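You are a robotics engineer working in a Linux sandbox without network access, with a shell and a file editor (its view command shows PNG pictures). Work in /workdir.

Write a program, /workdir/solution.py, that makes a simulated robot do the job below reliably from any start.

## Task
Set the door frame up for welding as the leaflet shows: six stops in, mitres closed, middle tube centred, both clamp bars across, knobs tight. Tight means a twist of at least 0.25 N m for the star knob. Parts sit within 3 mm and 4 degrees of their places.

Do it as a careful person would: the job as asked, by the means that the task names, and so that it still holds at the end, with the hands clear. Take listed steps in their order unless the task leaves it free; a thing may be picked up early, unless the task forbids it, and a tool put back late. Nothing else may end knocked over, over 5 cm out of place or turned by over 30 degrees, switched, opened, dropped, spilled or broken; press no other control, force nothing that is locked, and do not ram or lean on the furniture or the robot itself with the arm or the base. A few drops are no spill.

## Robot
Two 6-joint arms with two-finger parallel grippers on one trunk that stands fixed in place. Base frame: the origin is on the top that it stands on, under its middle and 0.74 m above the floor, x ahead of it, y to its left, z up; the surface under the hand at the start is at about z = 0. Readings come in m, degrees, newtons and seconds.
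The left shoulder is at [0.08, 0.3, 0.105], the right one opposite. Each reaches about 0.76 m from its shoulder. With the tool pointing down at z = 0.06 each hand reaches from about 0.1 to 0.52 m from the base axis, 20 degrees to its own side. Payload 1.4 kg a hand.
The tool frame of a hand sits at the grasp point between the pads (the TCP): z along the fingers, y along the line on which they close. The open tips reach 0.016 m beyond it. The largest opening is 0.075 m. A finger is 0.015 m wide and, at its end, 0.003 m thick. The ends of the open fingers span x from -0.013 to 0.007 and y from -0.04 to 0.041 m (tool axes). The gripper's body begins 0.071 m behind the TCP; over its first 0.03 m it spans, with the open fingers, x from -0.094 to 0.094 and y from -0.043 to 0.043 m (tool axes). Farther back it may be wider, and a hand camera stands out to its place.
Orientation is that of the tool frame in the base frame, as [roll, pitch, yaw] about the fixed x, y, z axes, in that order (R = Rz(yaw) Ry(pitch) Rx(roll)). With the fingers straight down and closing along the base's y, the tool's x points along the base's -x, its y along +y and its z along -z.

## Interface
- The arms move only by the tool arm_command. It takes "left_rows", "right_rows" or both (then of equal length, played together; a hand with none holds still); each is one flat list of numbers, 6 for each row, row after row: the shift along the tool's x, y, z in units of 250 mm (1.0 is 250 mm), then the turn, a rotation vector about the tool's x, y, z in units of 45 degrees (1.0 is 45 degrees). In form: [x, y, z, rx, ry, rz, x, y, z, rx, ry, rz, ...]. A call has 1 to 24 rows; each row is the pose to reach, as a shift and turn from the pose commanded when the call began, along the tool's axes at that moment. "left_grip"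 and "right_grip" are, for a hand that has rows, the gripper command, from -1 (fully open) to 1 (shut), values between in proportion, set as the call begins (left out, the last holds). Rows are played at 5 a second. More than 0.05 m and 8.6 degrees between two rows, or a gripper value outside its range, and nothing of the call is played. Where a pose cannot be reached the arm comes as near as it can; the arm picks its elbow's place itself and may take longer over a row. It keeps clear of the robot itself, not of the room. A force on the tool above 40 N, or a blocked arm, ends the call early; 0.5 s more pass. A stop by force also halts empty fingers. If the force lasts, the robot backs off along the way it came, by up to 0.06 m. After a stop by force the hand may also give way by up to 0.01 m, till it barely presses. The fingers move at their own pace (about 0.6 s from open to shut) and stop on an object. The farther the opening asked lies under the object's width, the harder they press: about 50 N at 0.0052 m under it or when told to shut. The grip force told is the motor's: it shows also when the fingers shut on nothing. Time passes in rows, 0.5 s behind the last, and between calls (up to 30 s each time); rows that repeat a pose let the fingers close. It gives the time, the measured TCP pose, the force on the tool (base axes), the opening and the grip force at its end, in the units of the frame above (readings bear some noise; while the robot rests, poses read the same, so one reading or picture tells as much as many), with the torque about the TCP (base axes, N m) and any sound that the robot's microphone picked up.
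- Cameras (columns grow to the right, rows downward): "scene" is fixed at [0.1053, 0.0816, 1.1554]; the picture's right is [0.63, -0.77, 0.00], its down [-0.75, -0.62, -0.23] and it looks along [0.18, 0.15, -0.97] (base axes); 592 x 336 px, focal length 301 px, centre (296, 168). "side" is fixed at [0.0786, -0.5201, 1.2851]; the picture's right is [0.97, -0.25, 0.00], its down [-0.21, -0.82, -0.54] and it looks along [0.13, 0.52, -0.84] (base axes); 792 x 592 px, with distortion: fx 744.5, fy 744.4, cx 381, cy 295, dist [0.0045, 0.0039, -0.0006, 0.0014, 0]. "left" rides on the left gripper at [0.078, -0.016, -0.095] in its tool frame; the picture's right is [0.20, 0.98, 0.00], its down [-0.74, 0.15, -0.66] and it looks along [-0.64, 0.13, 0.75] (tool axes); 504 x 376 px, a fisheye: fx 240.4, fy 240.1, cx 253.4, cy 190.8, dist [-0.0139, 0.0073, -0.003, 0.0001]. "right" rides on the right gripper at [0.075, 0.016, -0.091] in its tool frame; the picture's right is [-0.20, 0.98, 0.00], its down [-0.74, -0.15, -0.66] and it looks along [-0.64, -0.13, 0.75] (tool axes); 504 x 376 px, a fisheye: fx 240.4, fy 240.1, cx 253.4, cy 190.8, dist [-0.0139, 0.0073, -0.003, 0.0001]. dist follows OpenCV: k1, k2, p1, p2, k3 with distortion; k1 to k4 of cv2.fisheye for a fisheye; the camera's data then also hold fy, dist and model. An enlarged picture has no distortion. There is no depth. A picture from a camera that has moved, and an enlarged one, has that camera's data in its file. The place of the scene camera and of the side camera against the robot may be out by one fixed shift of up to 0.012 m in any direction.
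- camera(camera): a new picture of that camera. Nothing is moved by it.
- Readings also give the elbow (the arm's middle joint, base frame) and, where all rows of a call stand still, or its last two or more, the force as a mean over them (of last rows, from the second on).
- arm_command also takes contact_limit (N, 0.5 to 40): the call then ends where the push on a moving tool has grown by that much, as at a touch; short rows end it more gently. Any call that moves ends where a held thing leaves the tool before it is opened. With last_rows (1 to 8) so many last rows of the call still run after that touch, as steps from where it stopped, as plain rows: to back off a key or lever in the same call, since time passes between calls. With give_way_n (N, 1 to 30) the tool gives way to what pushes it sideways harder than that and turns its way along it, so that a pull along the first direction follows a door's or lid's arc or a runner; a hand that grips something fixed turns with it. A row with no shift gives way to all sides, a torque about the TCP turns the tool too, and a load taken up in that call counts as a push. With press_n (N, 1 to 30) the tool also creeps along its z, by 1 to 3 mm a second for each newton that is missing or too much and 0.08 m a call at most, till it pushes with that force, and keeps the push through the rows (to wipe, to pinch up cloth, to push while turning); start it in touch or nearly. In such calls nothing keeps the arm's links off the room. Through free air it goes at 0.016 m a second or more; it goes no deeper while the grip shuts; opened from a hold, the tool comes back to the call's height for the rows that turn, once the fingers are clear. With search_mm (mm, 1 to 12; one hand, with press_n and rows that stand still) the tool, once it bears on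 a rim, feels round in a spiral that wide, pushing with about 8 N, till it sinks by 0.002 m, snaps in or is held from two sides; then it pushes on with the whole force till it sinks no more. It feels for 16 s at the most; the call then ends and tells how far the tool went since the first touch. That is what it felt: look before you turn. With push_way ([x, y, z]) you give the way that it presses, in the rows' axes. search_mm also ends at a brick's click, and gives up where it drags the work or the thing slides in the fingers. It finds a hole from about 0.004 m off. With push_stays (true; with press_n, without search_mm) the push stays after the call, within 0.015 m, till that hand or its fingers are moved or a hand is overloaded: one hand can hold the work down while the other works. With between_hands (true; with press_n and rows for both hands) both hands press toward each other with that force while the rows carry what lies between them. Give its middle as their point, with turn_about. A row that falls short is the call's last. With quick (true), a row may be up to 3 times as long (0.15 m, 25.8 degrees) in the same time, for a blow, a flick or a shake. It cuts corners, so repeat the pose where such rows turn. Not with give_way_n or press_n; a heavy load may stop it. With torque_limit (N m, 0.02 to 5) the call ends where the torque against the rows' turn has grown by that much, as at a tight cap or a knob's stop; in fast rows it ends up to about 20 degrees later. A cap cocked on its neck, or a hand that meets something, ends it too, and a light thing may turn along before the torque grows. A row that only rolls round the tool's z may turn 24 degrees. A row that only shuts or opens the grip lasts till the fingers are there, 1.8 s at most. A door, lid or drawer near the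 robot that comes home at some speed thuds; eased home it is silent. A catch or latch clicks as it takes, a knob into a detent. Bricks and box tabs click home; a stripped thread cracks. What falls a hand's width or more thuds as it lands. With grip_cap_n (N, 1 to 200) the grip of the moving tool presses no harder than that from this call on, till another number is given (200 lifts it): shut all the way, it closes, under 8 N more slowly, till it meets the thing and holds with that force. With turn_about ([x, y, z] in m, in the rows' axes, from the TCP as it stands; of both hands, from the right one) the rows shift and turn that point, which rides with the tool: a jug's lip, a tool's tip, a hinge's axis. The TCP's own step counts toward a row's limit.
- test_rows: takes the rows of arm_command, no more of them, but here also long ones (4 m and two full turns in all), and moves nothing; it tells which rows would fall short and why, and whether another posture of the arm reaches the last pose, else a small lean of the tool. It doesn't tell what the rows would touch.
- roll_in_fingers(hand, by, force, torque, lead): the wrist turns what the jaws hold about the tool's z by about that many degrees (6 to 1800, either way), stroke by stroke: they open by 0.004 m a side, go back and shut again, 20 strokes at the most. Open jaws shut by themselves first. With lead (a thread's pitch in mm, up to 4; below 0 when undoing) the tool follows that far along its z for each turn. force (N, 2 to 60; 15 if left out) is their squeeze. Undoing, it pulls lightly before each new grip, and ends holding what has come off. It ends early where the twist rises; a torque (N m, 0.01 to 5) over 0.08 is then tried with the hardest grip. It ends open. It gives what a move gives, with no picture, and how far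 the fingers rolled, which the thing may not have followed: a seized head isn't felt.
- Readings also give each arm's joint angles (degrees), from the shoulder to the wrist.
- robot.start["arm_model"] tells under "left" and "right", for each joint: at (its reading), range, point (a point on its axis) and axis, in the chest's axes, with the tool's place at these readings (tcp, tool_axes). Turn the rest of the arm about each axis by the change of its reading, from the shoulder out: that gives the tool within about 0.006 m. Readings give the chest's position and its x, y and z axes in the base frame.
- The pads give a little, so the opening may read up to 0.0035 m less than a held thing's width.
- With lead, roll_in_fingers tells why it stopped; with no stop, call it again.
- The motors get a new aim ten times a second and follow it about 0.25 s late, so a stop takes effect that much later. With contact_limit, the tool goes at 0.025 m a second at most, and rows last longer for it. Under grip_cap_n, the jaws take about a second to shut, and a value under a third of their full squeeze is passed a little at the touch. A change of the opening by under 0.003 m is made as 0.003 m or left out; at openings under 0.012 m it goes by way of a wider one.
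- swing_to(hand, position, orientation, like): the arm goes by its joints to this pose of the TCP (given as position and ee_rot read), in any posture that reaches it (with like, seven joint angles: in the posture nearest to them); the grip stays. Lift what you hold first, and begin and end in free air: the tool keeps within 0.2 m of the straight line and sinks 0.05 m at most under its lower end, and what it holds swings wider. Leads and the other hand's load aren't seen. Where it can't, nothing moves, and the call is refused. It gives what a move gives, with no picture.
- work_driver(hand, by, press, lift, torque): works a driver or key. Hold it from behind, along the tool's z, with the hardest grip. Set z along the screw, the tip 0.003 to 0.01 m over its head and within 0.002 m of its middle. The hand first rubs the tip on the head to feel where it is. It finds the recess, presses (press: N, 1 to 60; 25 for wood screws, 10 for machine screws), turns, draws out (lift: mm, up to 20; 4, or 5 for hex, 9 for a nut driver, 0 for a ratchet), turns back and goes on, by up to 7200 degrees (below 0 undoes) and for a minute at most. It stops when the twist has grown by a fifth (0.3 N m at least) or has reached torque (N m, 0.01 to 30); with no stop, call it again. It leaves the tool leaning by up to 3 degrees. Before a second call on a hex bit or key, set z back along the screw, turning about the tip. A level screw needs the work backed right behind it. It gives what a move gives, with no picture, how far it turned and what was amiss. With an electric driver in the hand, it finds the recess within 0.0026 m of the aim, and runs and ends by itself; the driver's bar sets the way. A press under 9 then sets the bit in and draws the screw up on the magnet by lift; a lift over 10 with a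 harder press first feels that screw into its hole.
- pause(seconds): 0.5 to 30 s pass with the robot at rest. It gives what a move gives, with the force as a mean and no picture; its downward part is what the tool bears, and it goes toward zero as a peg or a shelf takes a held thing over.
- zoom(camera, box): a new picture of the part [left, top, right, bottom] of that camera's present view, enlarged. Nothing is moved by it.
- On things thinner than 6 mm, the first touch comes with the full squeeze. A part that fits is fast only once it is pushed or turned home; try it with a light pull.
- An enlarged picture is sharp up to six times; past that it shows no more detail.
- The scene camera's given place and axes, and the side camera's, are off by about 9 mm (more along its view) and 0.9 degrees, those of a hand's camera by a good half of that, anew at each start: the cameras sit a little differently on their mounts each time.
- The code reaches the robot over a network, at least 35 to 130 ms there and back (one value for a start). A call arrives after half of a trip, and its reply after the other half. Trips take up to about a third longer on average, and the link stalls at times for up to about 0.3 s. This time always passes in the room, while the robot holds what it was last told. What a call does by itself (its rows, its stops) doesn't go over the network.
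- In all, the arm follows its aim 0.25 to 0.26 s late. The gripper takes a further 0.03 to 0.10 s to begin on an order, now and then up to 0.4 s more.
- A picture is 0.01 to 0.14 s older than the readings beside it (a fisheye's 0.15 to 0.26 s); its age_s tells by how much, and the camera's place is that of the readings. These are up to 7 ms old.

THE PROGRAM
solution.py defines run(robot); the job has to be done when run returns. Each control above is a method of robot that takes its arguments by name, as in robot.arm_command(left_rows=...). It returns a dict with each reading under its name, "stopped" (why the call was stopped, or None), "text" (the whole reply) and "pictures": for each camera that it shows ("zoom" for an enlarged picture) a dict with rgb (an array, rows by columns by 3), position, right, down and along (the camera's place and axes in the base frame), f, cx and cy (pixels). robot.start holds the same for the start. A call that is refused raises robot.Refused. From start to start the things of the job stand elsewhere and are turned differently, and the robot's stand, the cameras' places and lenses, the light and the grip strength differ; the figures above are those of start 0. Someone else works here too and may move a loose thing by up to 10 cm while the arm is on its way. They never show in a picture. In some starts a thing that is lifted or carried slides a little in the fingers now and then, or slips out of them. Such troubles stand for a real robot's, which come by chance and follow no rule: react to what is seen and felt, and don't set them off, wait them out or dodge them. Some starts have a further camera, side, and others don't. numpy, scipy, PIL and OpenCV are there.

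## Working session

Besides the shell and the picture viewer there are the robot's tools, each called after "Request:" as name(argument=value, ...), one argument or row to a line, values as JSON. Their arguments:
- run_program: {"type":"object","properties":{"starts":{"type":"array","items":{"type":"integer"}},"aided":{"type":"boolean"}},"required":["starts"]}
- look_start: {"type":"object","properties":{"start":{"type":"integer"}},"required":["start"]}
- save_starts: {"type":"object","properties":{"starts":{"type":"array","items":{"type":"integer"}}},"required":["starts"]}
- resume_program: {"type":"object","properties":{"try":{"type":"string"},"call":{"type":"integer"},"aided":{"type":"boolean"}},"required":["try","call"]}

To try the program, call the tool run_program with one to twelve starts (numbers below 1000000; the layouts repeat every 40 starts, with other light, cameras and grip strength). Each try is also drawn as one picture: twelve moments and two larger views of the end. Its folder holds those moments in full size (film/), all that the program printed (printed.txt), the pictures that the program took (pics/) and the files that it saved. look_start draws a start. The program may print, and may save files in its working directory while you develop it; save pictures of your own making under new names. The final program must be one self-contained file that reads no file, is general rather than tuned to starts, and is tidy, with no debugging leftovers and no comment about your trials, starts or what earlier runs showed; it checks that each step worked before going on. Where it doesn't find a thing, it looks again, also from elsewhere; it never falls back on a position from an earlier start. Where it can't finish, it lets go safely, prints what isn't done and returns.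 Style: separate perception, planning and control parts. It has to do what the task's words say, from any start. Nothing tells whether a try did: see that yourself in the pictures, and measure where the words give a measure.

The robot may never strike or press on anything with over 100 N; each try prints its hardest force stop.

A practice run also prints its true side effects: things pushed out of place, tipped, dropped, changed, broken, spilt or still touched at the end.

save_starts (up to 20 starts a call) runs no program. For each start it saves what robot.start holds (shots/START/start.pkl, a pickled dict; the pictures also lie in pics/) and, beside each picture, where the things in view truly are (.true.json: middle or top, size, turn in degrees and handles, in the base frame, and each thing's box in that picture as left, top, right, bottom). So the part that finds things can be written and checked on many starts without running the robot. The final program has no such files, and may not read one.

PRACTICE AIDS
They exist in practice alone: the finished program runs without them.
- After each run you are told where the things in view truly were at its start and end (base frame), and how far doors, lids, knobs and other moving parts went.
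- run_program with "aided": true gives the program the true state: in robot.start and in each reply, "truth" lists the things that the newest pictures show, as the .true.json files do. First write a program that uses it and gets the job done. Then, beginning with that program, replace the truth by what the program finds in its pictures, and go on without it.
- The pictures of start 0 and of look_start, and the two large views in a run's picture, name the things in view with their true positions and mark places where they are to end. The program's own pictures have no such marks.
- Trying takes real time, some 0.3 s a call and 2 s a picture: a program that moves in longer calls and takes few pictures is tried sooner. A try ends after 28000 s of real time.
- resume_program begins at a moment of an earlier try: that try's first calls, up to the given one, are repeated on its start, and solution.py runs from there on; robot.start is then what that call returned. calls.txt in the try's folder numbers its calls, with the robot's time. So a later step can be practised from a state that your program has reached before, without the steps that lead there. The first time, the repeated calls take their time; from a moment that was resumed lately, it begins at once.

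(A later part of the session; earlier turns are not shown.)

Request:
run_program(
  starts=[160,161,162,163,164,165,166,167,168,169,170,171],
)

```text
start 160: the program ran to its end; ended at 1999 s after 1331 calls; force stops 0; side effects: none; picture: runs/057_start160/film.png
truly, at the start (base frame, m): round stop middle [0.201, 0.041, 0.021], turned 44.0 degrees; round stop middle [0.232, 0.277, 0.021], turned 131.0 degrees; round stop middle [0.182, 0.229, 0.021], turned 52.0 degrees; round stop middle [0.404, 0.034, 0.021], turned -169.0 degrees; round stop middle [0.142, 0.117, 0.021], turned 77.0 degrees; round stop middle [0.402, -0.249, 0.021], turned -46.0 degrees; long frame tube middle [0.567, 0.555, 0.01], turned -35.0 degrees; long frame tube middle [0.408, 0.572, 0.01], turned -100.0 degrees; short frame tube middle [0.153, 0.438, 0.01], turned 52.0 degrees; short frame tube middle [0.204, 0.584, 0.01], turned -15.0 degrees; middle tube middle [0.211, 0.715, 0.01], turned -134.0 degrees; clamp bar middle [0.151, -0.056, 0.006], turned 165.0 degrees; clamp bar middle [0.431, -0.137, 0.006], turned 103.0 degrees; star knob middle [0.234, -0.167, 0.015], turned 164.0 degrees; star knob middle [0.415, -0.028, 0.015], turned 92.0 degrees; door frame leaflet middle [0.623, 0.182, 0.133], turned -76.0 degrees
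truly, at the end (base frame, m): round stop middle [0.275, 0.175, 0.03], turned -1.0 degrees; round stop middle [0.325, 0.125, 0.03], turned 162.0 degrees; round stop middle [0.275, 0.325, 0.03], turned 38.0 degrees; round stop middle [0.425, 0.325, 0.03], turned 56.0 degrees; round stop middle [0.425, 0.175, 0.03], turned 152.0 degrees; round stop middle [0.375, 0.375, 0.03], turned -105.0 degrees; long frame tube middle [0.297, 0.25, 0.034], turned -90.0 degrees; long frame tube middle [0.403, 0.251, 0.034], turned 90.0 degrees; short frame tube middle [0.35, 0.351, 0.034], turned -180.0 degrees; short frame tube middle [0.351, 0.148, 0.034], turned -1.0 degrees; middle tube middle [0.35, 0.25, 0.034], turned -180.0 degrees; clamp bar middle [0.351, 0.3, 0.05], turned -90.0 degrees; clamp bar middle [0.351, 0.2, 0.05], turned -90.0 degrees; star knob middle [0.35, 0.3, 0.07], turned 162.0 degrees; star knob middle [0.35, 0.2, 0.07], turned -175.0 degrees
The door frame is set up.

start 161: the program ran to its end; ended at 2367 s after 1553 calls; force stops 0; side effects: none; picture: runs/057_start161/film.png
truly, at the start (base frame, m): round stop middle [0.183, -0.385, 0.021], turned 55.0 degrees; round stop middle [0.177, -0.251, 0.021], turned 174.0 degrees; round stop middle [0.19, -0.206, 0.021], turned -176.0 degrees; round stop middle [0.316, -0.148, 0.012], turned 1.0 degrees; round stop middle [0.182, 0.116, 0.021], turned -107.0 degrees; round stop middle [0.376, -0.376, 0.021], turned 94.0 degrees; long frame tube middle [0.467, 0.415, 0.01], turned 74.0 degrees; long frame tube middle [0.392, 0.377, 0.01], turned -88.0 degrees; short frame tube middle [0.33, 0.32, 0.01], turned -90.0 degrees; short frame tube middle [0.156, 0.213, 0.01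], turned 56.0 degrees; middle tube middle [0.227, 0.479, 0.01], turned -97.0 degrees; clamp bar middle [0.454, -0.161, 0.006], turned 116.0 degrees; clamp bar middle [0.43, -0.257, 0.006], turned -107.0 degrees; star knob middle [0.518, -0.343, 0.015], turned -55.0 degrees; star knob middle [0.446, -0.348, 0.015], turned -135.0 degrees; door frame leaflet middle [0.67, 0.0, 0.133], turned -90.0 degrees
truly, at the end (base frame, m): round stop middle [0.275, 0.125, 0.03], turned -154.0 degrees; round stop middle [0.425, -0.025, 0.03], turned -5.0 degrees; round stop middle [0.325, -0.075, 0.03], turned 95.0 degrees; round stop middle [0.375, 0.175, 0.03], turned 177.0 degrees; round stop middle [0.275, -0.025, 0.03], turned -107.0 degrees; round stop middle [0.425, 0.125, 0.03], turned -43.0 degrees; long frame tube middle [0.403, 0.05, 0.034], turned 90.0 degrees; long frame tube middle [0.297, 0.05, 0.034], turned -90.0 degrees; short frame tube middle [0.35, 0.153, 0.034], turned 180.0 degrees; short frame tube middle [0.35, -0.051, 0.034], turned 0.0 degrees; middle tube middle [0.35, 0.051, 0.034], turned -180.0 degrees; clamp bar middle [0.35, 0.0, 0.05], turned 89.0 degrees; clamp bar middle [0.35, 0.099, 0.05], turned -90.0 degrees; star knob middle [0.35, 0.1, 0.07], turned -65.0 degrees; star knob middle [0.35, 0.0, 0.07], turned 177.0 degrees
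Looking again: a stop is not where it was seen.
Looking again: a stop lies otherwise than it seemed.
The door frame is set up.

start 162: the program ran to its end; ended at 1936 s after 1219 calls; force stops 0; side effects: none; picture: runs/057_start162/film.png
truly, at the start (base frame, m): round stop middle [0.218, -0.355, 0.021], turned 75.0 degrees; round stop middle [0.206, -0.288, 0.021], turned -35.0 degrees; round stop middle [0.088, -0.116, 0.021], turned -110.0 degrees; round stop middle [0.188, 0.065, 0.021], turned -74.0 degrees; round stop middle [0.154, 0.007, 0.021], turned 120.0 degrees; round stop middle [0.293, -0.423, 0.021], turned -80.0 degrees; long frame tube middle [0.45, 0.332, 0.01], turned 102.0 degrees; long frame tube middle [0.379, 0.3, 0.01], turned -89.0 degrees; short frame tube middle [0.258, 0.228, 0.01], turned -150.0 degrees; short frame tube middle [0.211, 0.502, 0.01], turned 26.0 degrees; middle tube middle [0.178, 0.333, 0.01], turned -48.0 degrees; clamp bar middle [0.586, -0.292, 0.006], turned 44.0 degrees; clamp bar middle [0.456, -0.247, 0.006], turned 21.0 degrees; star knob middle [0.489, -0.456, 0.015], turned -61.0 degrees; star knob middle [0.464, -0.347, 0.015], turned 171.0 degrees; door frame leaflet middle [0.67, 0.034, 0.133], turned -87.0 degrees
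truly, at the end (base frame, m): round stop middle [0.425, 0.075, 0.03], turned -22.0 degrees; round stop middle [0.425, -0.075, 0.03], turned -66.0 degrees; round stop middle [0.325, -0.125, 0.03], turned -123.0 degrees; round stop middle [0.275, 0.075, 0.03], turned -76.0 degrees; round stop middle [0.275, -0.075, 0.03], turned 59.0 degrees; round stop middle [0.375, 0.125, 0.03], turned -97.0 degrees; long frame tube middle [0.403, 0.0, 0.034], turned 90.0 degrees; long frame tube middle [0.297, 0.0, 0.034], turned -90.0 degrees; short frame tube middle [0.35, 0.102, 0.034], turned -180.0 degrees; short frame tube middle [0.349, -0.102, 0.034], turned 0.0 degrees; middle tube middle [0.351, 0.001, 0.034], turned -1.0 degrees; clamp bar middle [0.35, 0.049, 0.05], turned 90.0 degrees; clamp bar middle [0.349, -0.05, 0.05], turned -90.0 degrees; star knob middle [0.35, 0.05, 0.07], turned 117.0 degrees; star knob middle [0.35, -0.05, 0.07], turned 101.0 degrees
The door frame is set up.

start 163: the program ran to its end; ended at 2392 s after 1596 calls; force stops 0; side effects: none; picture: runs/057_start163/film.png
truly, at the start (base frame, m): round stop middle [0.474, -0.397, 0.021], turned -45.0 degrees; round stop middle [0.407, -0.573, 0.021], turned -84.0 degrees; round stop middle [0.124, -0.399, 0.021], turned 157.0 degrees; round stop middle [0.159, -0.155, 0.021], turned -177.0 degrees; round stop middle [0.21, -0.309, 0.021], turned 3.0 degrees; round stop middle [0.397, -0.406, 0.021], turned 174.0 degrees; long frame tube middle [0.557, 0.166, 0.01], turned -69.0 degrees; long frame tube middle [0.418, 0.15, 0.01], turned 70.0 degrees; short frame tube middle [0.321, 0.145, 0.01], turned -98.0 degrees; short frame tube middle [0.151,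 0.132, 0.01], turned -110.0 degrees; middle tube middle [0.24, 0.047, 0.01], turned -160.0 degrees; clamp bar middle [0.504, -0.253, 0.006], turned 157.0 degrees; clamp bar middle [0.564, -0.478, 0.006], turned 81.0 degrees; star knob middle [0.247, -0.57, 0.015], turned 25.0 degrees; star knob middle [0.458, -0.642, 0.015], turned 56.0 degrees
truly, at the end (base frame, m): round stop middle [0.325, -0.275, 0.03], turned -14.0 degrees; round stop middle [0.375, -0.025, 0.03], turned -9.0 degrees; round stop middle [0.425, -0.075, 0.03], turned 67.0 degrees; round stop middle [0.275, -0.075, 0.03], turned -178.0 degrees; round stop middle [0.425, -0.225, 0.03], turned 78.0 degrees; round stop middle [0.275, -0.225, 0.03], turned 127.0 degrees; long frame tube middle [0.403, -0.15, 0.034], turned 90.0 degrees; long frame tube middle [0.297, -0.15, 0.034], turned -90.0 degrees; short frame tube middle [0.351, -0.252, 0.034], turned 0.0 degrees; short frame tube middle [0.35, -0.048, 0.034], turned -180.0 degrees; middle tube middle [0.351, -0.15, 0.034], turned -179.0 degrees; clamp bar middle [0.35, -0.101, 0.05], turned 90.0 degrees; clamp bar middle [0.35, -0.201, 0.05], turned 90.0 degrees; star knob middle [0.35, -0.2, 0.07], turned -119.0 degrees; star knob middle [0.35, -0.1, 0.07], turned 103.0 degrees
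The door frame is set up.

start 164: the program ran to its end; ended at 2205 s after 1347 calls; force stops 0; side effects: none; picture: runs/057_start164/film.png
truly, at the start (base frame, m): round stop middle [0.172, -0.084, 0.021], turned 127.0 degrees; round stop middle [0.213, -0.029, 0.021], turned 98.0 degrees; round stop middle [0.12, -0.076, 0.021], turned -158.0 degrees; round stop middle [0.12, 0.101, 0.021], turned -88.0 degrees; round stop middle [0.191, 0.201, 0.021], turned 158.0 degrees; round stop middle [0.502, -0.127, 0.021], turned -100.0 degrees; long frame tube middle [0.448, 0.577, 0.01], turned 86.0 degrees; long frame tube middle [0.39, 0.56, 0.01], turned -90.0 degrees; short frame tube middle [0.336, 0.529, 0.01], turned -87.0 degrees; short frame tube middle [0.103, 0.508, 0.01], turned -105.0 degrees; middle tube middle [0.311, 0.703, 0.01], turned 170.0 degrees; clamp bar middle [0.588, -0.078, 0.006], turned 17.0 degrees; clamp bar middle [0.464, -0.054, 0.006], turned -88.0 degrees; star knob middle [0.332, -0.126, 0.015], turned -35.0 degrees; star knob middle [0.415, 0.02, 0.015], turned -38.0 degrees; door frame leaflet middle [0.615, 0.29, 0.133], turned -100.0 degrees
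truly, at the end (base frame, m): round stop middle [0.275, 0.325, 0.03], turned -54.0 degrees; round stop middle [0.425, 0.175, 0.03], turned 98.0 degrees; round stop middle [0.325, 0.125, 0.03], turned -173.0 degrees; round stop middle [0.425, 0.325, 0.03], turned -13.0 degrees; round stop middle [0.275, 0.175, 0.03], turned 157.0 degrees; round stop middle [0.375, 0.375, 0.03], turned -40.0 degrees; long frame tube middle [0.297, 0.249, 0.034], turned -90.0 degrees; long frame tube middle [0.403, 0.25, 0.034], turned 90.0 degrees; short frame tube middle [0.35, 0.352, 0.034], turned -179.0 degrees; short frame tube middle [0.35, 0.148, 0.034], turned 0.0 degrees; middle tube middle [0.351, 0.25, 0.034], turned 0.0 degrees; clamp bar middle [0.35, 0.2, 0.05], turned -90.0 degrees; clamp bar middle [0.35, 0.301, 0.05], turned -90.0 degrees; star knob middle [0.35, 0.2, 0.07], turned 80.0 degrees; star knob middle [0.35, 0.3, 0.07], turned -44.0 degrees
Looking again: a clamp bar is not where it was seen.
The door frame is set up.

start 165: the program ran to its end; ended at 2097 s after 1335 calls; force stops 0; side effects: none; picture: runs/057_start165/film.png
truly, at the start (base frame, m): round stop middle [0.129, -0.091, 0.021], turned -177.0 degrees; round stop middle [0.151, 0.159, 0.021], turned -141.0 degrees; round stop middle [0.297, 0.059, 0.012], turned 178.0 degrees; round stop middle [0.214, -0.082, 0.021], turned 117.0 degrees; round stop middle [0.345, 0.053, 0.021], turned 27.0 degrees; round stop middle [0.394, -0.075, 0.021], turned 41.0 degrees; long frame tube middle [0.482, 0.541, 0.01], turned 117.0 degrees; long frame tube middle [0.387, 0.569, 0.01], turned -86.0 degrees; short frame tube middle [0.208, 0.408, 0.01], turned -98.0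 degrees; short frame tube middle [0.288, 0.567, 0.01], turned 42.0 degrees; middle tube middle [0.253, 0.684, 0.01], turned -54.0 degrees; clamp bar middle [0.564, -0.113, 0.006], turned -5.0 degrees; clamp bar middle [0.462, -0.079, 0.006], turned 161.0 degrees; star knob middle [0.524, 0.221, 0.015], turned -82.0 degrees; star knob middle [0.408, 0.054, 0.015], turned -61.0 degrees
truly, at the end (base frame, m): round stop middle [0.425, 0.175, 0.03], turned -102.0 degrees; round stop middle [0.275, 0.175, 0.03], turned -141.0 degrees; round stop middle [0.375, 0.375, 0.03], turned 86.0 degrees; round stop middle [0.425, 0.325, 0.03], turned 27.0 degrees; round stop middle [0.275, 0.325, 0.03], turned -17.0 degrees; round stop middle [0.325, 0.125, 0.03], turned 86.0 degrees; long frame tube middle [0.297, 0.25, 0.034], turned -90.0 degrees; long frame tube middle [0.403, 0.25, 0.034], turned 90.0 degrees; short frame tube middle [0.35, 0.353, 0.034], turned -179.0 degrees; short frame tube middle [0.35, 0.148, 0.034], turned 0.0 degrees; middle tube middle [0.351, 0.25, 0.034], turned 0.0 degrees; clamp bar middle [0.351, 0.2, 0.05], turned 91.0 degrees; clamp bar middle [0.35, 0.3, 0.05], turned -90.0 degrees; star knob middle [0.35, 0.3, 0.07], turned -121.0 degrees; star knob middle [0.35, 0.2, 0.07], turned -88.0 degrees
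Looking again: a long tube is not where it was seen.
The door frame is set up.

start 166: the program ran to its end; ended at 2073 s after 1320 calls; force stops 0; side effects: none; picture: runs/057_start166/film.png
truly, at the start (base frame, m): round stop middle [0.157, -0.466, 0.021], turned -7.0 degrees; round stop middle [0.47, -0.377, 0.021], turned 72.0 degrees; round stop middle [0.223, -0.438, 0.021], turned 83.0 degrees; round stop middle [0.179, -0.198, 0.021], turned -134.0 degrees; round stop middle [0.205, -0.321, 0.021], turned -50.0 degrees; round stop middle [0.373, -0.548, 0.021], turned -31.0 degrees; long frame tube middle [0.549, 0.126, 0.01], turned -5.0 degrees; long frame tube middle [0.399, 0.05, 0.01], turned -92.0 degrees; short frame tube middle [0.338, 0.01, 0.01], turned -87.0 degrees; short frame tube middle [0.169, 0.019, 0.01], turned 96.0 degrees; middle tube middle [0.286, 0.132, 0.01], turned 61.0 degrees; clamp bar middle [0.43, -0.494, 0.006], turned -88.0 degrees; clamp bar middle [0.587, -0.5, 0.006], turned 162.0 degrees; star knob middle [0.349, -0.666, 0.015], turned -21.0 degrees; star knob middle [0.538, -0.698, 0.015], turned 89.0 degrees
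truly, at the end (base frame, m): round stop middle [0.425, -0.325, 0.03], turned 143.0 degrees; round stop middle [0.325, -0.375, 0.03], turned -48.0 degrees; round stop middle [0.425, -0.175, 0.03], turned 110.0 degrees; round stop middle [0.275, -0.325, 0.03], turned -134.0 degrees; round stop middle [0.275, -0.175, 0.03], turned 72.0 degrees; round stop middle [0.375, -0.125, 0.03], turned -76.0 degrees; long frame tube middle [0.297, -0.249, 0.034], turned -90.0 degrees; long frame tube middle [0.403, -0.25, 0.034], turned 90.0 degrees; short frame tube middle [0.35, -0.148, 0.034], turned 180.0 degrees; short frame tube middle [0.35, -0.352, 0.034], turned 0.0 degrees; middle tube middle [0.351, -0.25, 0.034], turned 1.0 degrees; clamp bar middle [0.35, -0.2, 0.05], turned -90.0 degrees; clamp bar middle [0.35, -0.3, 0.05], turned 90.0 degrees; star knob middle [0.35, -0.2, 0.07], turned 70.0 degrees; star knob middle [0.35, -0.3, 0.07], turned -179.0 degrees
The door frame is set up.

start 167: the program ran to its end; ended at 2175 s after 1394 calls; force stops 0; side effects: none; picture: runs/057_start167/film.png
truly, at the start (base frame, m): round stop middle [0.21, -0.083, 0.021], turned -18.0 degrees; round stop middle [0.188, -0.292, 0.021], turned -99.0 degrees; round stop middle [0.492, 0.097, 0.021], turned -87.0 degrees; round stop middle [0.167, 0.114, 0.021], turned 26.0 degrees; round stop middle [0.588, -0.147, 0.021], turned -105.0 degrees; round stop middle [0.313, -0.256, 0.021], turned 99.0 degrees; long frame tube middle [0.556, 0.528, 0.01], turned 70.0 degrees; long frame tube middle [0.417, 0.494, 0.01], turned -88.0 degrees; short frame tube middle [0.327, 0.453, 0.01], turned -57.0 degrees; short frame tube middle [0.156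, 0.423, 0.01], turned 162.0 degrees; middle tube middle [0.312, 0.647, 0.01], turned 142.0 degrees; clamp bar middle [0.458, -0.073, 0.006], turned 81.0 degrees; clamp bar middle [0.448, -0.305, 0.006], turned -69.0 degrees; star knob middle [0.084, -0.086, 0.015], turned -86.0 degrees; star knob middle [0.448, -0.208, 0.015], turned 110.0 degrees
truly, at the end (base frame, m): round stop middle [0.275, 0.075, 0.03], turned -17.0 degrees; round stop middle [0.425, 0.075, 0.03], turned -8.0 degrees; round stop middle [0.425, 0.225, 0.03], turned -26.0 degrees; round stop middle [0.275, 0.225, 0.03], turned 26.0 degrees; round stop middle [0.375, 0.275, 0.03], turned 119.0 degrees; round stop middle [0.325, 0.025, 0.03], turned -95.0 degrees; long frame tube middle [0.297, 0.149, 0.034], turned -90.0 degrees; long frame tube middle [0.403, 0.15, 0.034], turned 90.0 degrees; short frame tube middle [0.351, 0.047, 0.034], turned 0.0 degrees; short frame tube middle [0.35, 0.252, 0.034], turned -180.0 degrees; middle tube middle [0.351, 0.15, 0.034], turned 0.0 degrees; clamp bar middle [0.35, 0.199, 0.05], turned 90.0 degrees; clamp bar middle [0.349, 0.1, 0.05], turned -90.0 degrees; star knob middle [0.35, 0.2, 0.07], turned -70.0 degrees; star knob middle [0.35, 0.1, 0.07], turned -63.0 degrees
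The door frame is set up.

start 168: the program ran to its end; ended at 2030 s after 1311 calls; force stops 0; side effects: none; picture: runs/057_start168/film.png
truly, at the start (base frame, m): round stop middle [0.096, -0.139, 0.021], turned 118.0 degrees; round stop middle [0.232, -0.119, 0.021], turned 79.0 degrees; round stop middle [0.209, -0.279, 0.021], turned -56.0 degrees; round stop middle [0.382, -0.456, 0.021], turned 121.0 degrees; round stop middle [0.186, -0.144, 0.021], turned 168.0 degrees; round stop middle [0.148, -0.422, 0.021], turned 26.0 degrees; long frame tube middle [0.516, 0.219, 0.01], turned -105.0 degrees; long frame tube middle [0.447, 0.29, 0.01], turned -93.0 degrees; short frame tube middle [0.346, 0.219, 0.01], turned -56.0 degrees; short frame tube middle [0.167, 0.096, 0.01], turned 107.0 degrees; middle tube middle [0.2, 0.221, 0.01], turned 84.0 degrees; clamp bar middle [0.523, 0.012, 0.006], turned 166.0 degrees; clamp bar middle [0.434, -0.348, 0.006], turned -123.0 degrees; star knob middle [0.348, -0.559, 0.015], turned -88.0 degrees; star knob middle [0.502, -0.142, 0.015], turned 88.0 degrees; door frame leaflet middle [0.679, -0.084, 0.133], turned -90.0 degrees
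truly, at the end (base frame, m): round stop middle [0.425, -0.125, 0.03], turned 179.0 degrees; round stop middle [0.275, 0.025, 0.03], turned 79.0 degrees; round stop middle [0.325, -0.175, 0.03], turned 64.0 degrees; round stop middle [0.425, 0.025, 0.03], turned 1.0 degrees; round stop middle [0.275, -0.125, 0.03], turned 123.0 degrees; round stop middle [0.375, 0.075, 0.03], turned -170.0 degrees; long frame tube middle [0.403, -0.051, 0.034], turned 90.0 degrees; long frame tube middle [0.296, -0.05, 0.034], turned -90.0 degrees; short frame tube middle [0.351, 0.052, 0.034], turned -179.0 degrees; short frame tube middle [0.35, -0.152, 0.034], turned -1.0 degrees; middle tube middle [0.351, -0.05, 0.034], turned -1.0 degrees; clamp bar middle [0.35, 0.0, 0.05], turned 90.0 degrees; clamp bar middle [0.35, -0.1, 0.05], turned -91.0 degrees; star knob middle [0.35, 0.0, 0.07], turned -78.0 degrees; star knob middle [0.35, -0.1, 0.07], turned -102.0 degrees
The door frame is set up.

start 169: the program ran to its end; ended at 2417 s after 1584 calls; force stops 0; side effects: none; picture: runs/057_start169/film.png
truly, at the start (base frame, m): round stop middle [0.274, -0.344, 0.012], turned 178.0 degrees; round stop middle [0.368, -0.617, 0.021], turned 35.0 degrees; round stop middle [0.428, -0.394, 0.021], turned -128.0 degrees; round stop middle [0.202, -0.462, 0.021], turned -144.0 degrees; round stop middle [0.219, -0.208, 0.021], turned 92.0 degrees; round stop middle [0.132, -0.188, 0.021], turned -140.0 degrees; long frame tube middle [0.55, 0.2, 0.01], turned 156.0 degrees; long frame tube middle [0.373, 0.165, 0.01], turned -88.0 degrees; short frame tube middle [0.316, 0.103, 0.01], turned -96.0 degrees; short frame tube middle [0.249,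 0.33, 0.01], turned -114.0 degrees; middle tube middle [0.156, -0.043, 0.01], turned -47.0 degrees; clamp bar middle [0.613, -0.461, 0.006], turned -29.0 degrees; clamp bar middle [0.513, -0.428, 0.006], turned 25.0 degrees; star knob middle [0.169, -0.544, 0.015], turned -154.0 degrees; star knob middle [0.415, -0.459, 0.015], turned 52.0 degrees
truly, at the end (base frame, m): round stop middle [0.375, -0.025, 0.03], turned 102.0 degrees; round stop middle [0.325, -0.275, 0.03], turned -69.0 degrees; round stop middle [0.275, -0.075, 0.03], turned 170.0 degrees; round stop middle [0.425, -0.225, 0.03], turned -101.0 degrees; round stop middle [0.425, -0.075, 0.03], turned -111.0 degrees; round stop middle [0.275, -0.225, 0.03], turned -66.0 degrees; long frame tube middle [0.403, -0.15, 0.034], turned 90.0 degrees; long frame tube middle [0.297, -0.15, 0.034], turned -90.0 degrees; short frame tube middle [0.349, -0.252, 0.034], turned 1.0 degrees; short frame tube middle [0.351, -0.048, 0.034], turned -180.0 degrees; middle tube middle [0.351, -0.15, 0.034], turned 0.0 degrees; clamp bar middle [0.35, -0.2, 0.05], turned -90.0 degrees; clamp bar middle [0.35, -0.1, 0.05], turned 90.0 degrees; star knob middle [0.35, -0.1, 0.07], turned 41.0 degrees; star knob middle [0.35, -0.2, 0.07], turned 78.0 degrees
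Looking again: a stop is not where it was seen.
Looking again: a stop lies otherwise than it seemed.
Looking again: the plate does not show.
Looking again: stopped in row 13 (right hand): the held thing left the tool; the commanded pose is now the measured one.
The door frame is set up.

start 170: the program ran to its end; ended at 2338 s after 1635 calls; force stops 0; side effects: none; picture: runs/057_start170/film.png
truly, at the start (base frame, m): round stop middle [0.131, -0.066, 0.021], turned -51.0 degrees; round stop middle [0.081, 0.157, 0.021], turned 99.0 degrees; round stop middle [0.215, -0.045, 0.021], turned 5.0 degrees; round stop middle [0.264, -0.152, 0.012], turned 1.0 degrees; round stop middle [0.555, -0.117, 0.021], turned 126.0 degrees; long frame tube middle [0.565, 0.523, 0.01], turned 147.0 degrees; long frame tube middle [0.398, 0.561, 0.01], turned -91.0 degrees; short frame tube middle [0.334, 0.512, 0.01], turned -85.0 degrees; short frame tube middle [0.139, 0.448, 0.01], turned 102.0 degrees; middle tube middle [0.379, 0.738, 0.01], turned 148.0 degrees; clamp bar middle [0.473, 0.081, 0.006], turned 172.0 degrees; clamp bar middle [0.541, -0.04, 0.006], turned -89.0 degrees; star knob middle [0.271, 0.059, 0.015], turned -14.0 degrees; star knob middle [0.418, -0.122, 0.015], turned -120.0 degrees; door frame leaflet middle [0.609, 0.225, 0.133], turned -91.0 degrees
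truly, at the end (base frame, m): round stop middle [0.275, 0.175, 0.03], turned -68.0 degrees; round stop middle [0.325, 0.125, 0.03], turned 72.0 degrees; round stop middle [0.425, 0.325, 0.03], turned -83.0 degrees; round stop middle [0.275, 0.325, 0.03], turned 5.0 degrees; round stop middle [0.375, 0.375, 0.03], turned 147.0 degrees; round stop middle [0.425, 0.175, 0.03], turned 124.0 degrees; long frame tube middle [0.297, 0.25, 0.034], turned -90.0 degrees; long frame tube middle [0.403, 0.249, 0.034], turned 90.0 degrees; short frame tube middle [0.351, 0.351, 0.034], turned -180.0 degrees; short frame tube middle [0.35, 0.148, 0.034], turned 0.0 degrees; middle tube middle [0.351, 0.25, 0.034], turned 0.0 degrees; clamp bar middle [0.351, 0.2, 0.05], turned -90.0 degrees; clamp bar middle [0.349, 0.3, 0.05], turned -90.0 degrees; star knob middle [0.35, 0.3, 0.07], turned -36.0 degrees; star knob middle [0.35, 0.2, 0.07], turned 125.0 degrees
Looking again: stopped in row 6 (left hand): the held thing left the tool; the commanded pose is now the measured one.
The door frame is set up.

start 171: the program ran to its end; ended at 2329 s after 1664 calls; force stops 0; side effects: none; picture: runs/057_start171/film.png
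truly, at the start (base frame, m): round stop middle [0.11, 0.108, 0.021], turned -25.0 degrees; round stop middle [0.233, -0.044, 0.021], turned -121.0 degrees; round stop middle [0.188, -0.215, 0.021], turned 81.0 degrees; round stop middle [0.07, -0.064, 0.021], turned -152.0 degrees; round stop middle [0.146, 0.242, 0.021], turned -34.0 degrees; round stop middle [0.258, -0.275, 0.021], turned 111.0 degrees; long frame tube middle [0.471, 0.478, 0.01], turned -72.0 degrees; long frame tube middle [0.377, 0.482, 0.01], turned -93.0 degrees; short frame tube middle [0.329, 0.41, 0.01], turned -92.0 degrees; short frame tube middle [0.172, 0.433, 0.01], turned 119.0 degrees; middle tube middle [0.181, 0.567, 0.01], turned -52.0 degrees; clamp bar middle [0.451, -0.195, 0.006], turned 37.0 degrees; clamp bar middle [0.611, -0.19, 0.006], turned -124.0 degrees; star knob middle [0.234, -0.159, 0.015], turned -145.0 degrees; star knob middle [0.496, 0.01, 0.015], turned -148.0 degrees; door frame leaflet middle [0.662, 0.12, 0.133], turned -89.0 degrees
truly, at the end (base frame, m): round stop middle [0.425, 0.075, 0.03], turned 110.0 degrees; round stop middle [0.275, 0.225, 0.03], turned -167.0 degrees; round stop middle [0.325, 0.025, 0.03], turned 37.0 degrees; round stop middle [0.425, 0.225, 0.03], turned -59.0 degrees; round stop middle [0.375, 0.275, 0.03], turned 56.0 degrees; round stop middle [0.275, 0.075, 0.03], turned -129.0 degrees; long frame tube middle [0.403, 0.149, 0.034], turned 90.0 degrees; long frame tube middle [0.297, 0.15, 0.034], turned -90.0 degrees; short frame tube middle [0.349, 0.048, 0.034], turned 0.0 degrees; short frame tube middle [0.35, 0.252, 0.034], turned -179.0 degrees; middle tube middle [0.35, 0.151, 0.034], turned -180.0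 degrees; clamp bar middle [0.35, 0.1, 0.05], turned 89.0 degrees; clamp bar middle [0.35, 0.2, 0.05], turned 90.0 degrees; star knob middle [0.35, 0.1, 0.07], turned 51.0 degrees; star knob middle [0.35, 0.2, 0.07], turned -18.0 degrees
Looking again: a long tube has slid too far in the fingers.
The door frame is set up.
```

View /workdir/runs/057_start169/film.png

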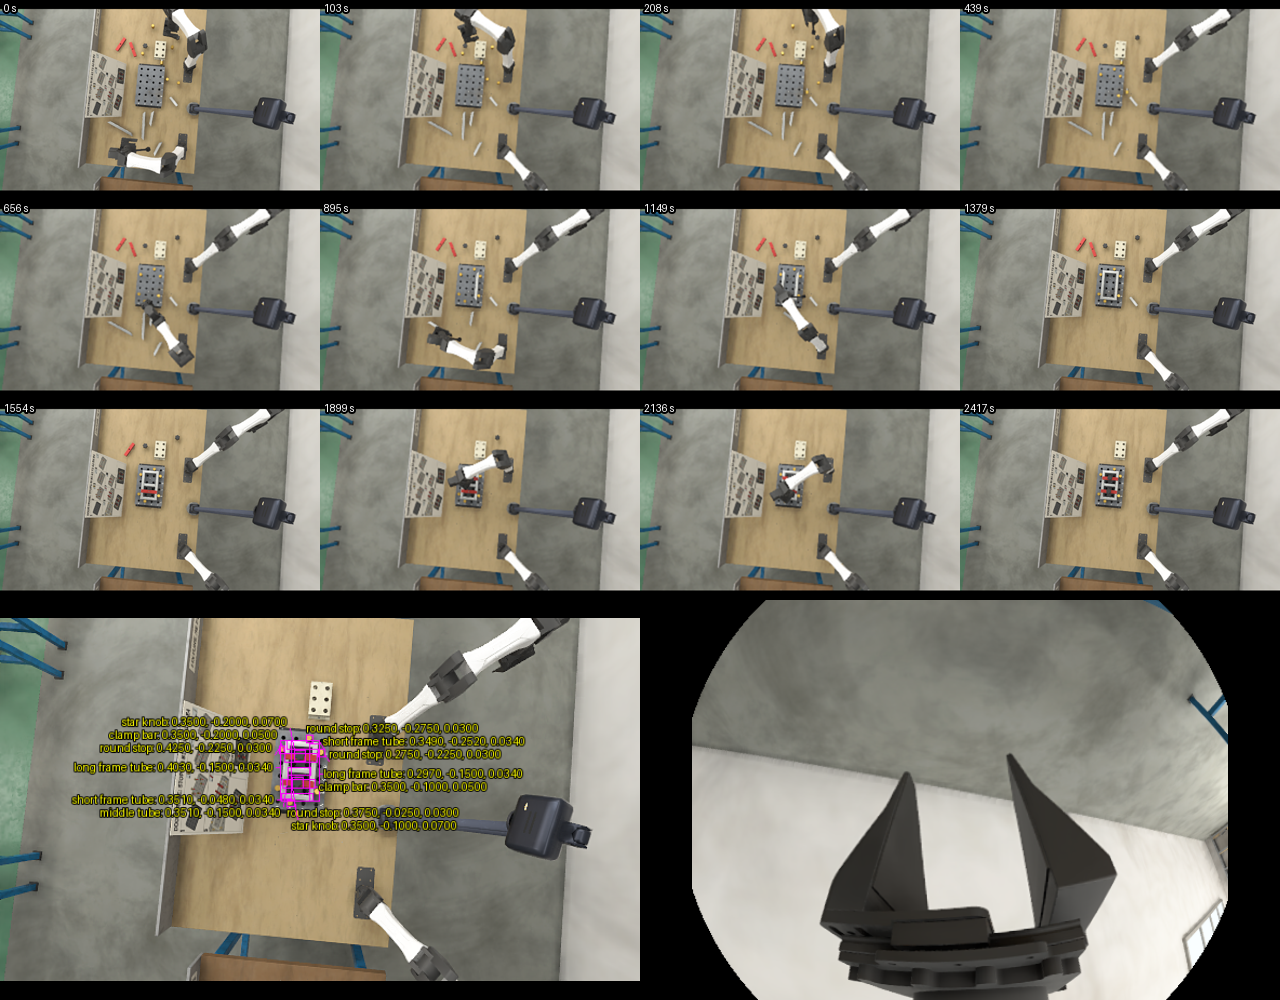

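```bash
cd /workdir; ls runs/057_start169 runs/057_start169/film; tail -40 runs/057_start169/calls.txt | cut -c1-260
```

```text
runs/057_start169:
calls.txt
film
film.png
pics
printed.txt
solution.py

runs/057_start169/film:
00_0s.png
01_103s.png
02_208s.png
03_439s.png
04_656s.png
05_895s.png
06_1149s.png
07_1379s.png
08_1554s.png
09_1899s.png
10_2136s.png
11_2417s.png
1545 2350.3 s arm_command
1546 2351.9 s arm_command
1547 2354.9 s arm_command
1548 2357.6 s arm_command
1549 2358.9 s arm_command
1550 2360.5 s arm_command
1551 2365.5 s arm_command
1552 2369.4 s arm_command
1553 2371.0 s arm_command
1554 2374.0 s arm_command
1555 2376.7 s arm_command
1556 2377.9 s arm_command
1557 2379.5 s arm_command
1558 2383.7 s arm_command
1559 2387.6 s arm_command
1560 2389.2 s arm_command
1561 2392.0 s arm_command
1562 2394.8 s arm_command
1563 2396.3 s arm_command
1564 2399.2 s arm_command
1565 2400.0 s swing_to
1566 2401.4 s arm_command
1567 2402.9 s arm_command
1568 2404.9 s arm_command
1569 2408.2 s arm_command
1570 2411.1 s arm_command
1571 2414.1 s arm_command
1572 2414.8 s swing_to
1573 2414.9 s camera
1574 2415.0 s zoom
1575 2415.0 s zoom
1576 2415.1 s zoom
1577 2415.2 s zoom
1578 2415.2 s zoom
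1579 2415.3 s zoom
1580 2415.3 s zoom
1581 2415.4 s zoom
1582 2415.4 s zoom
1583 2416.5 s zoom
1584 2416.6 s zoom
```

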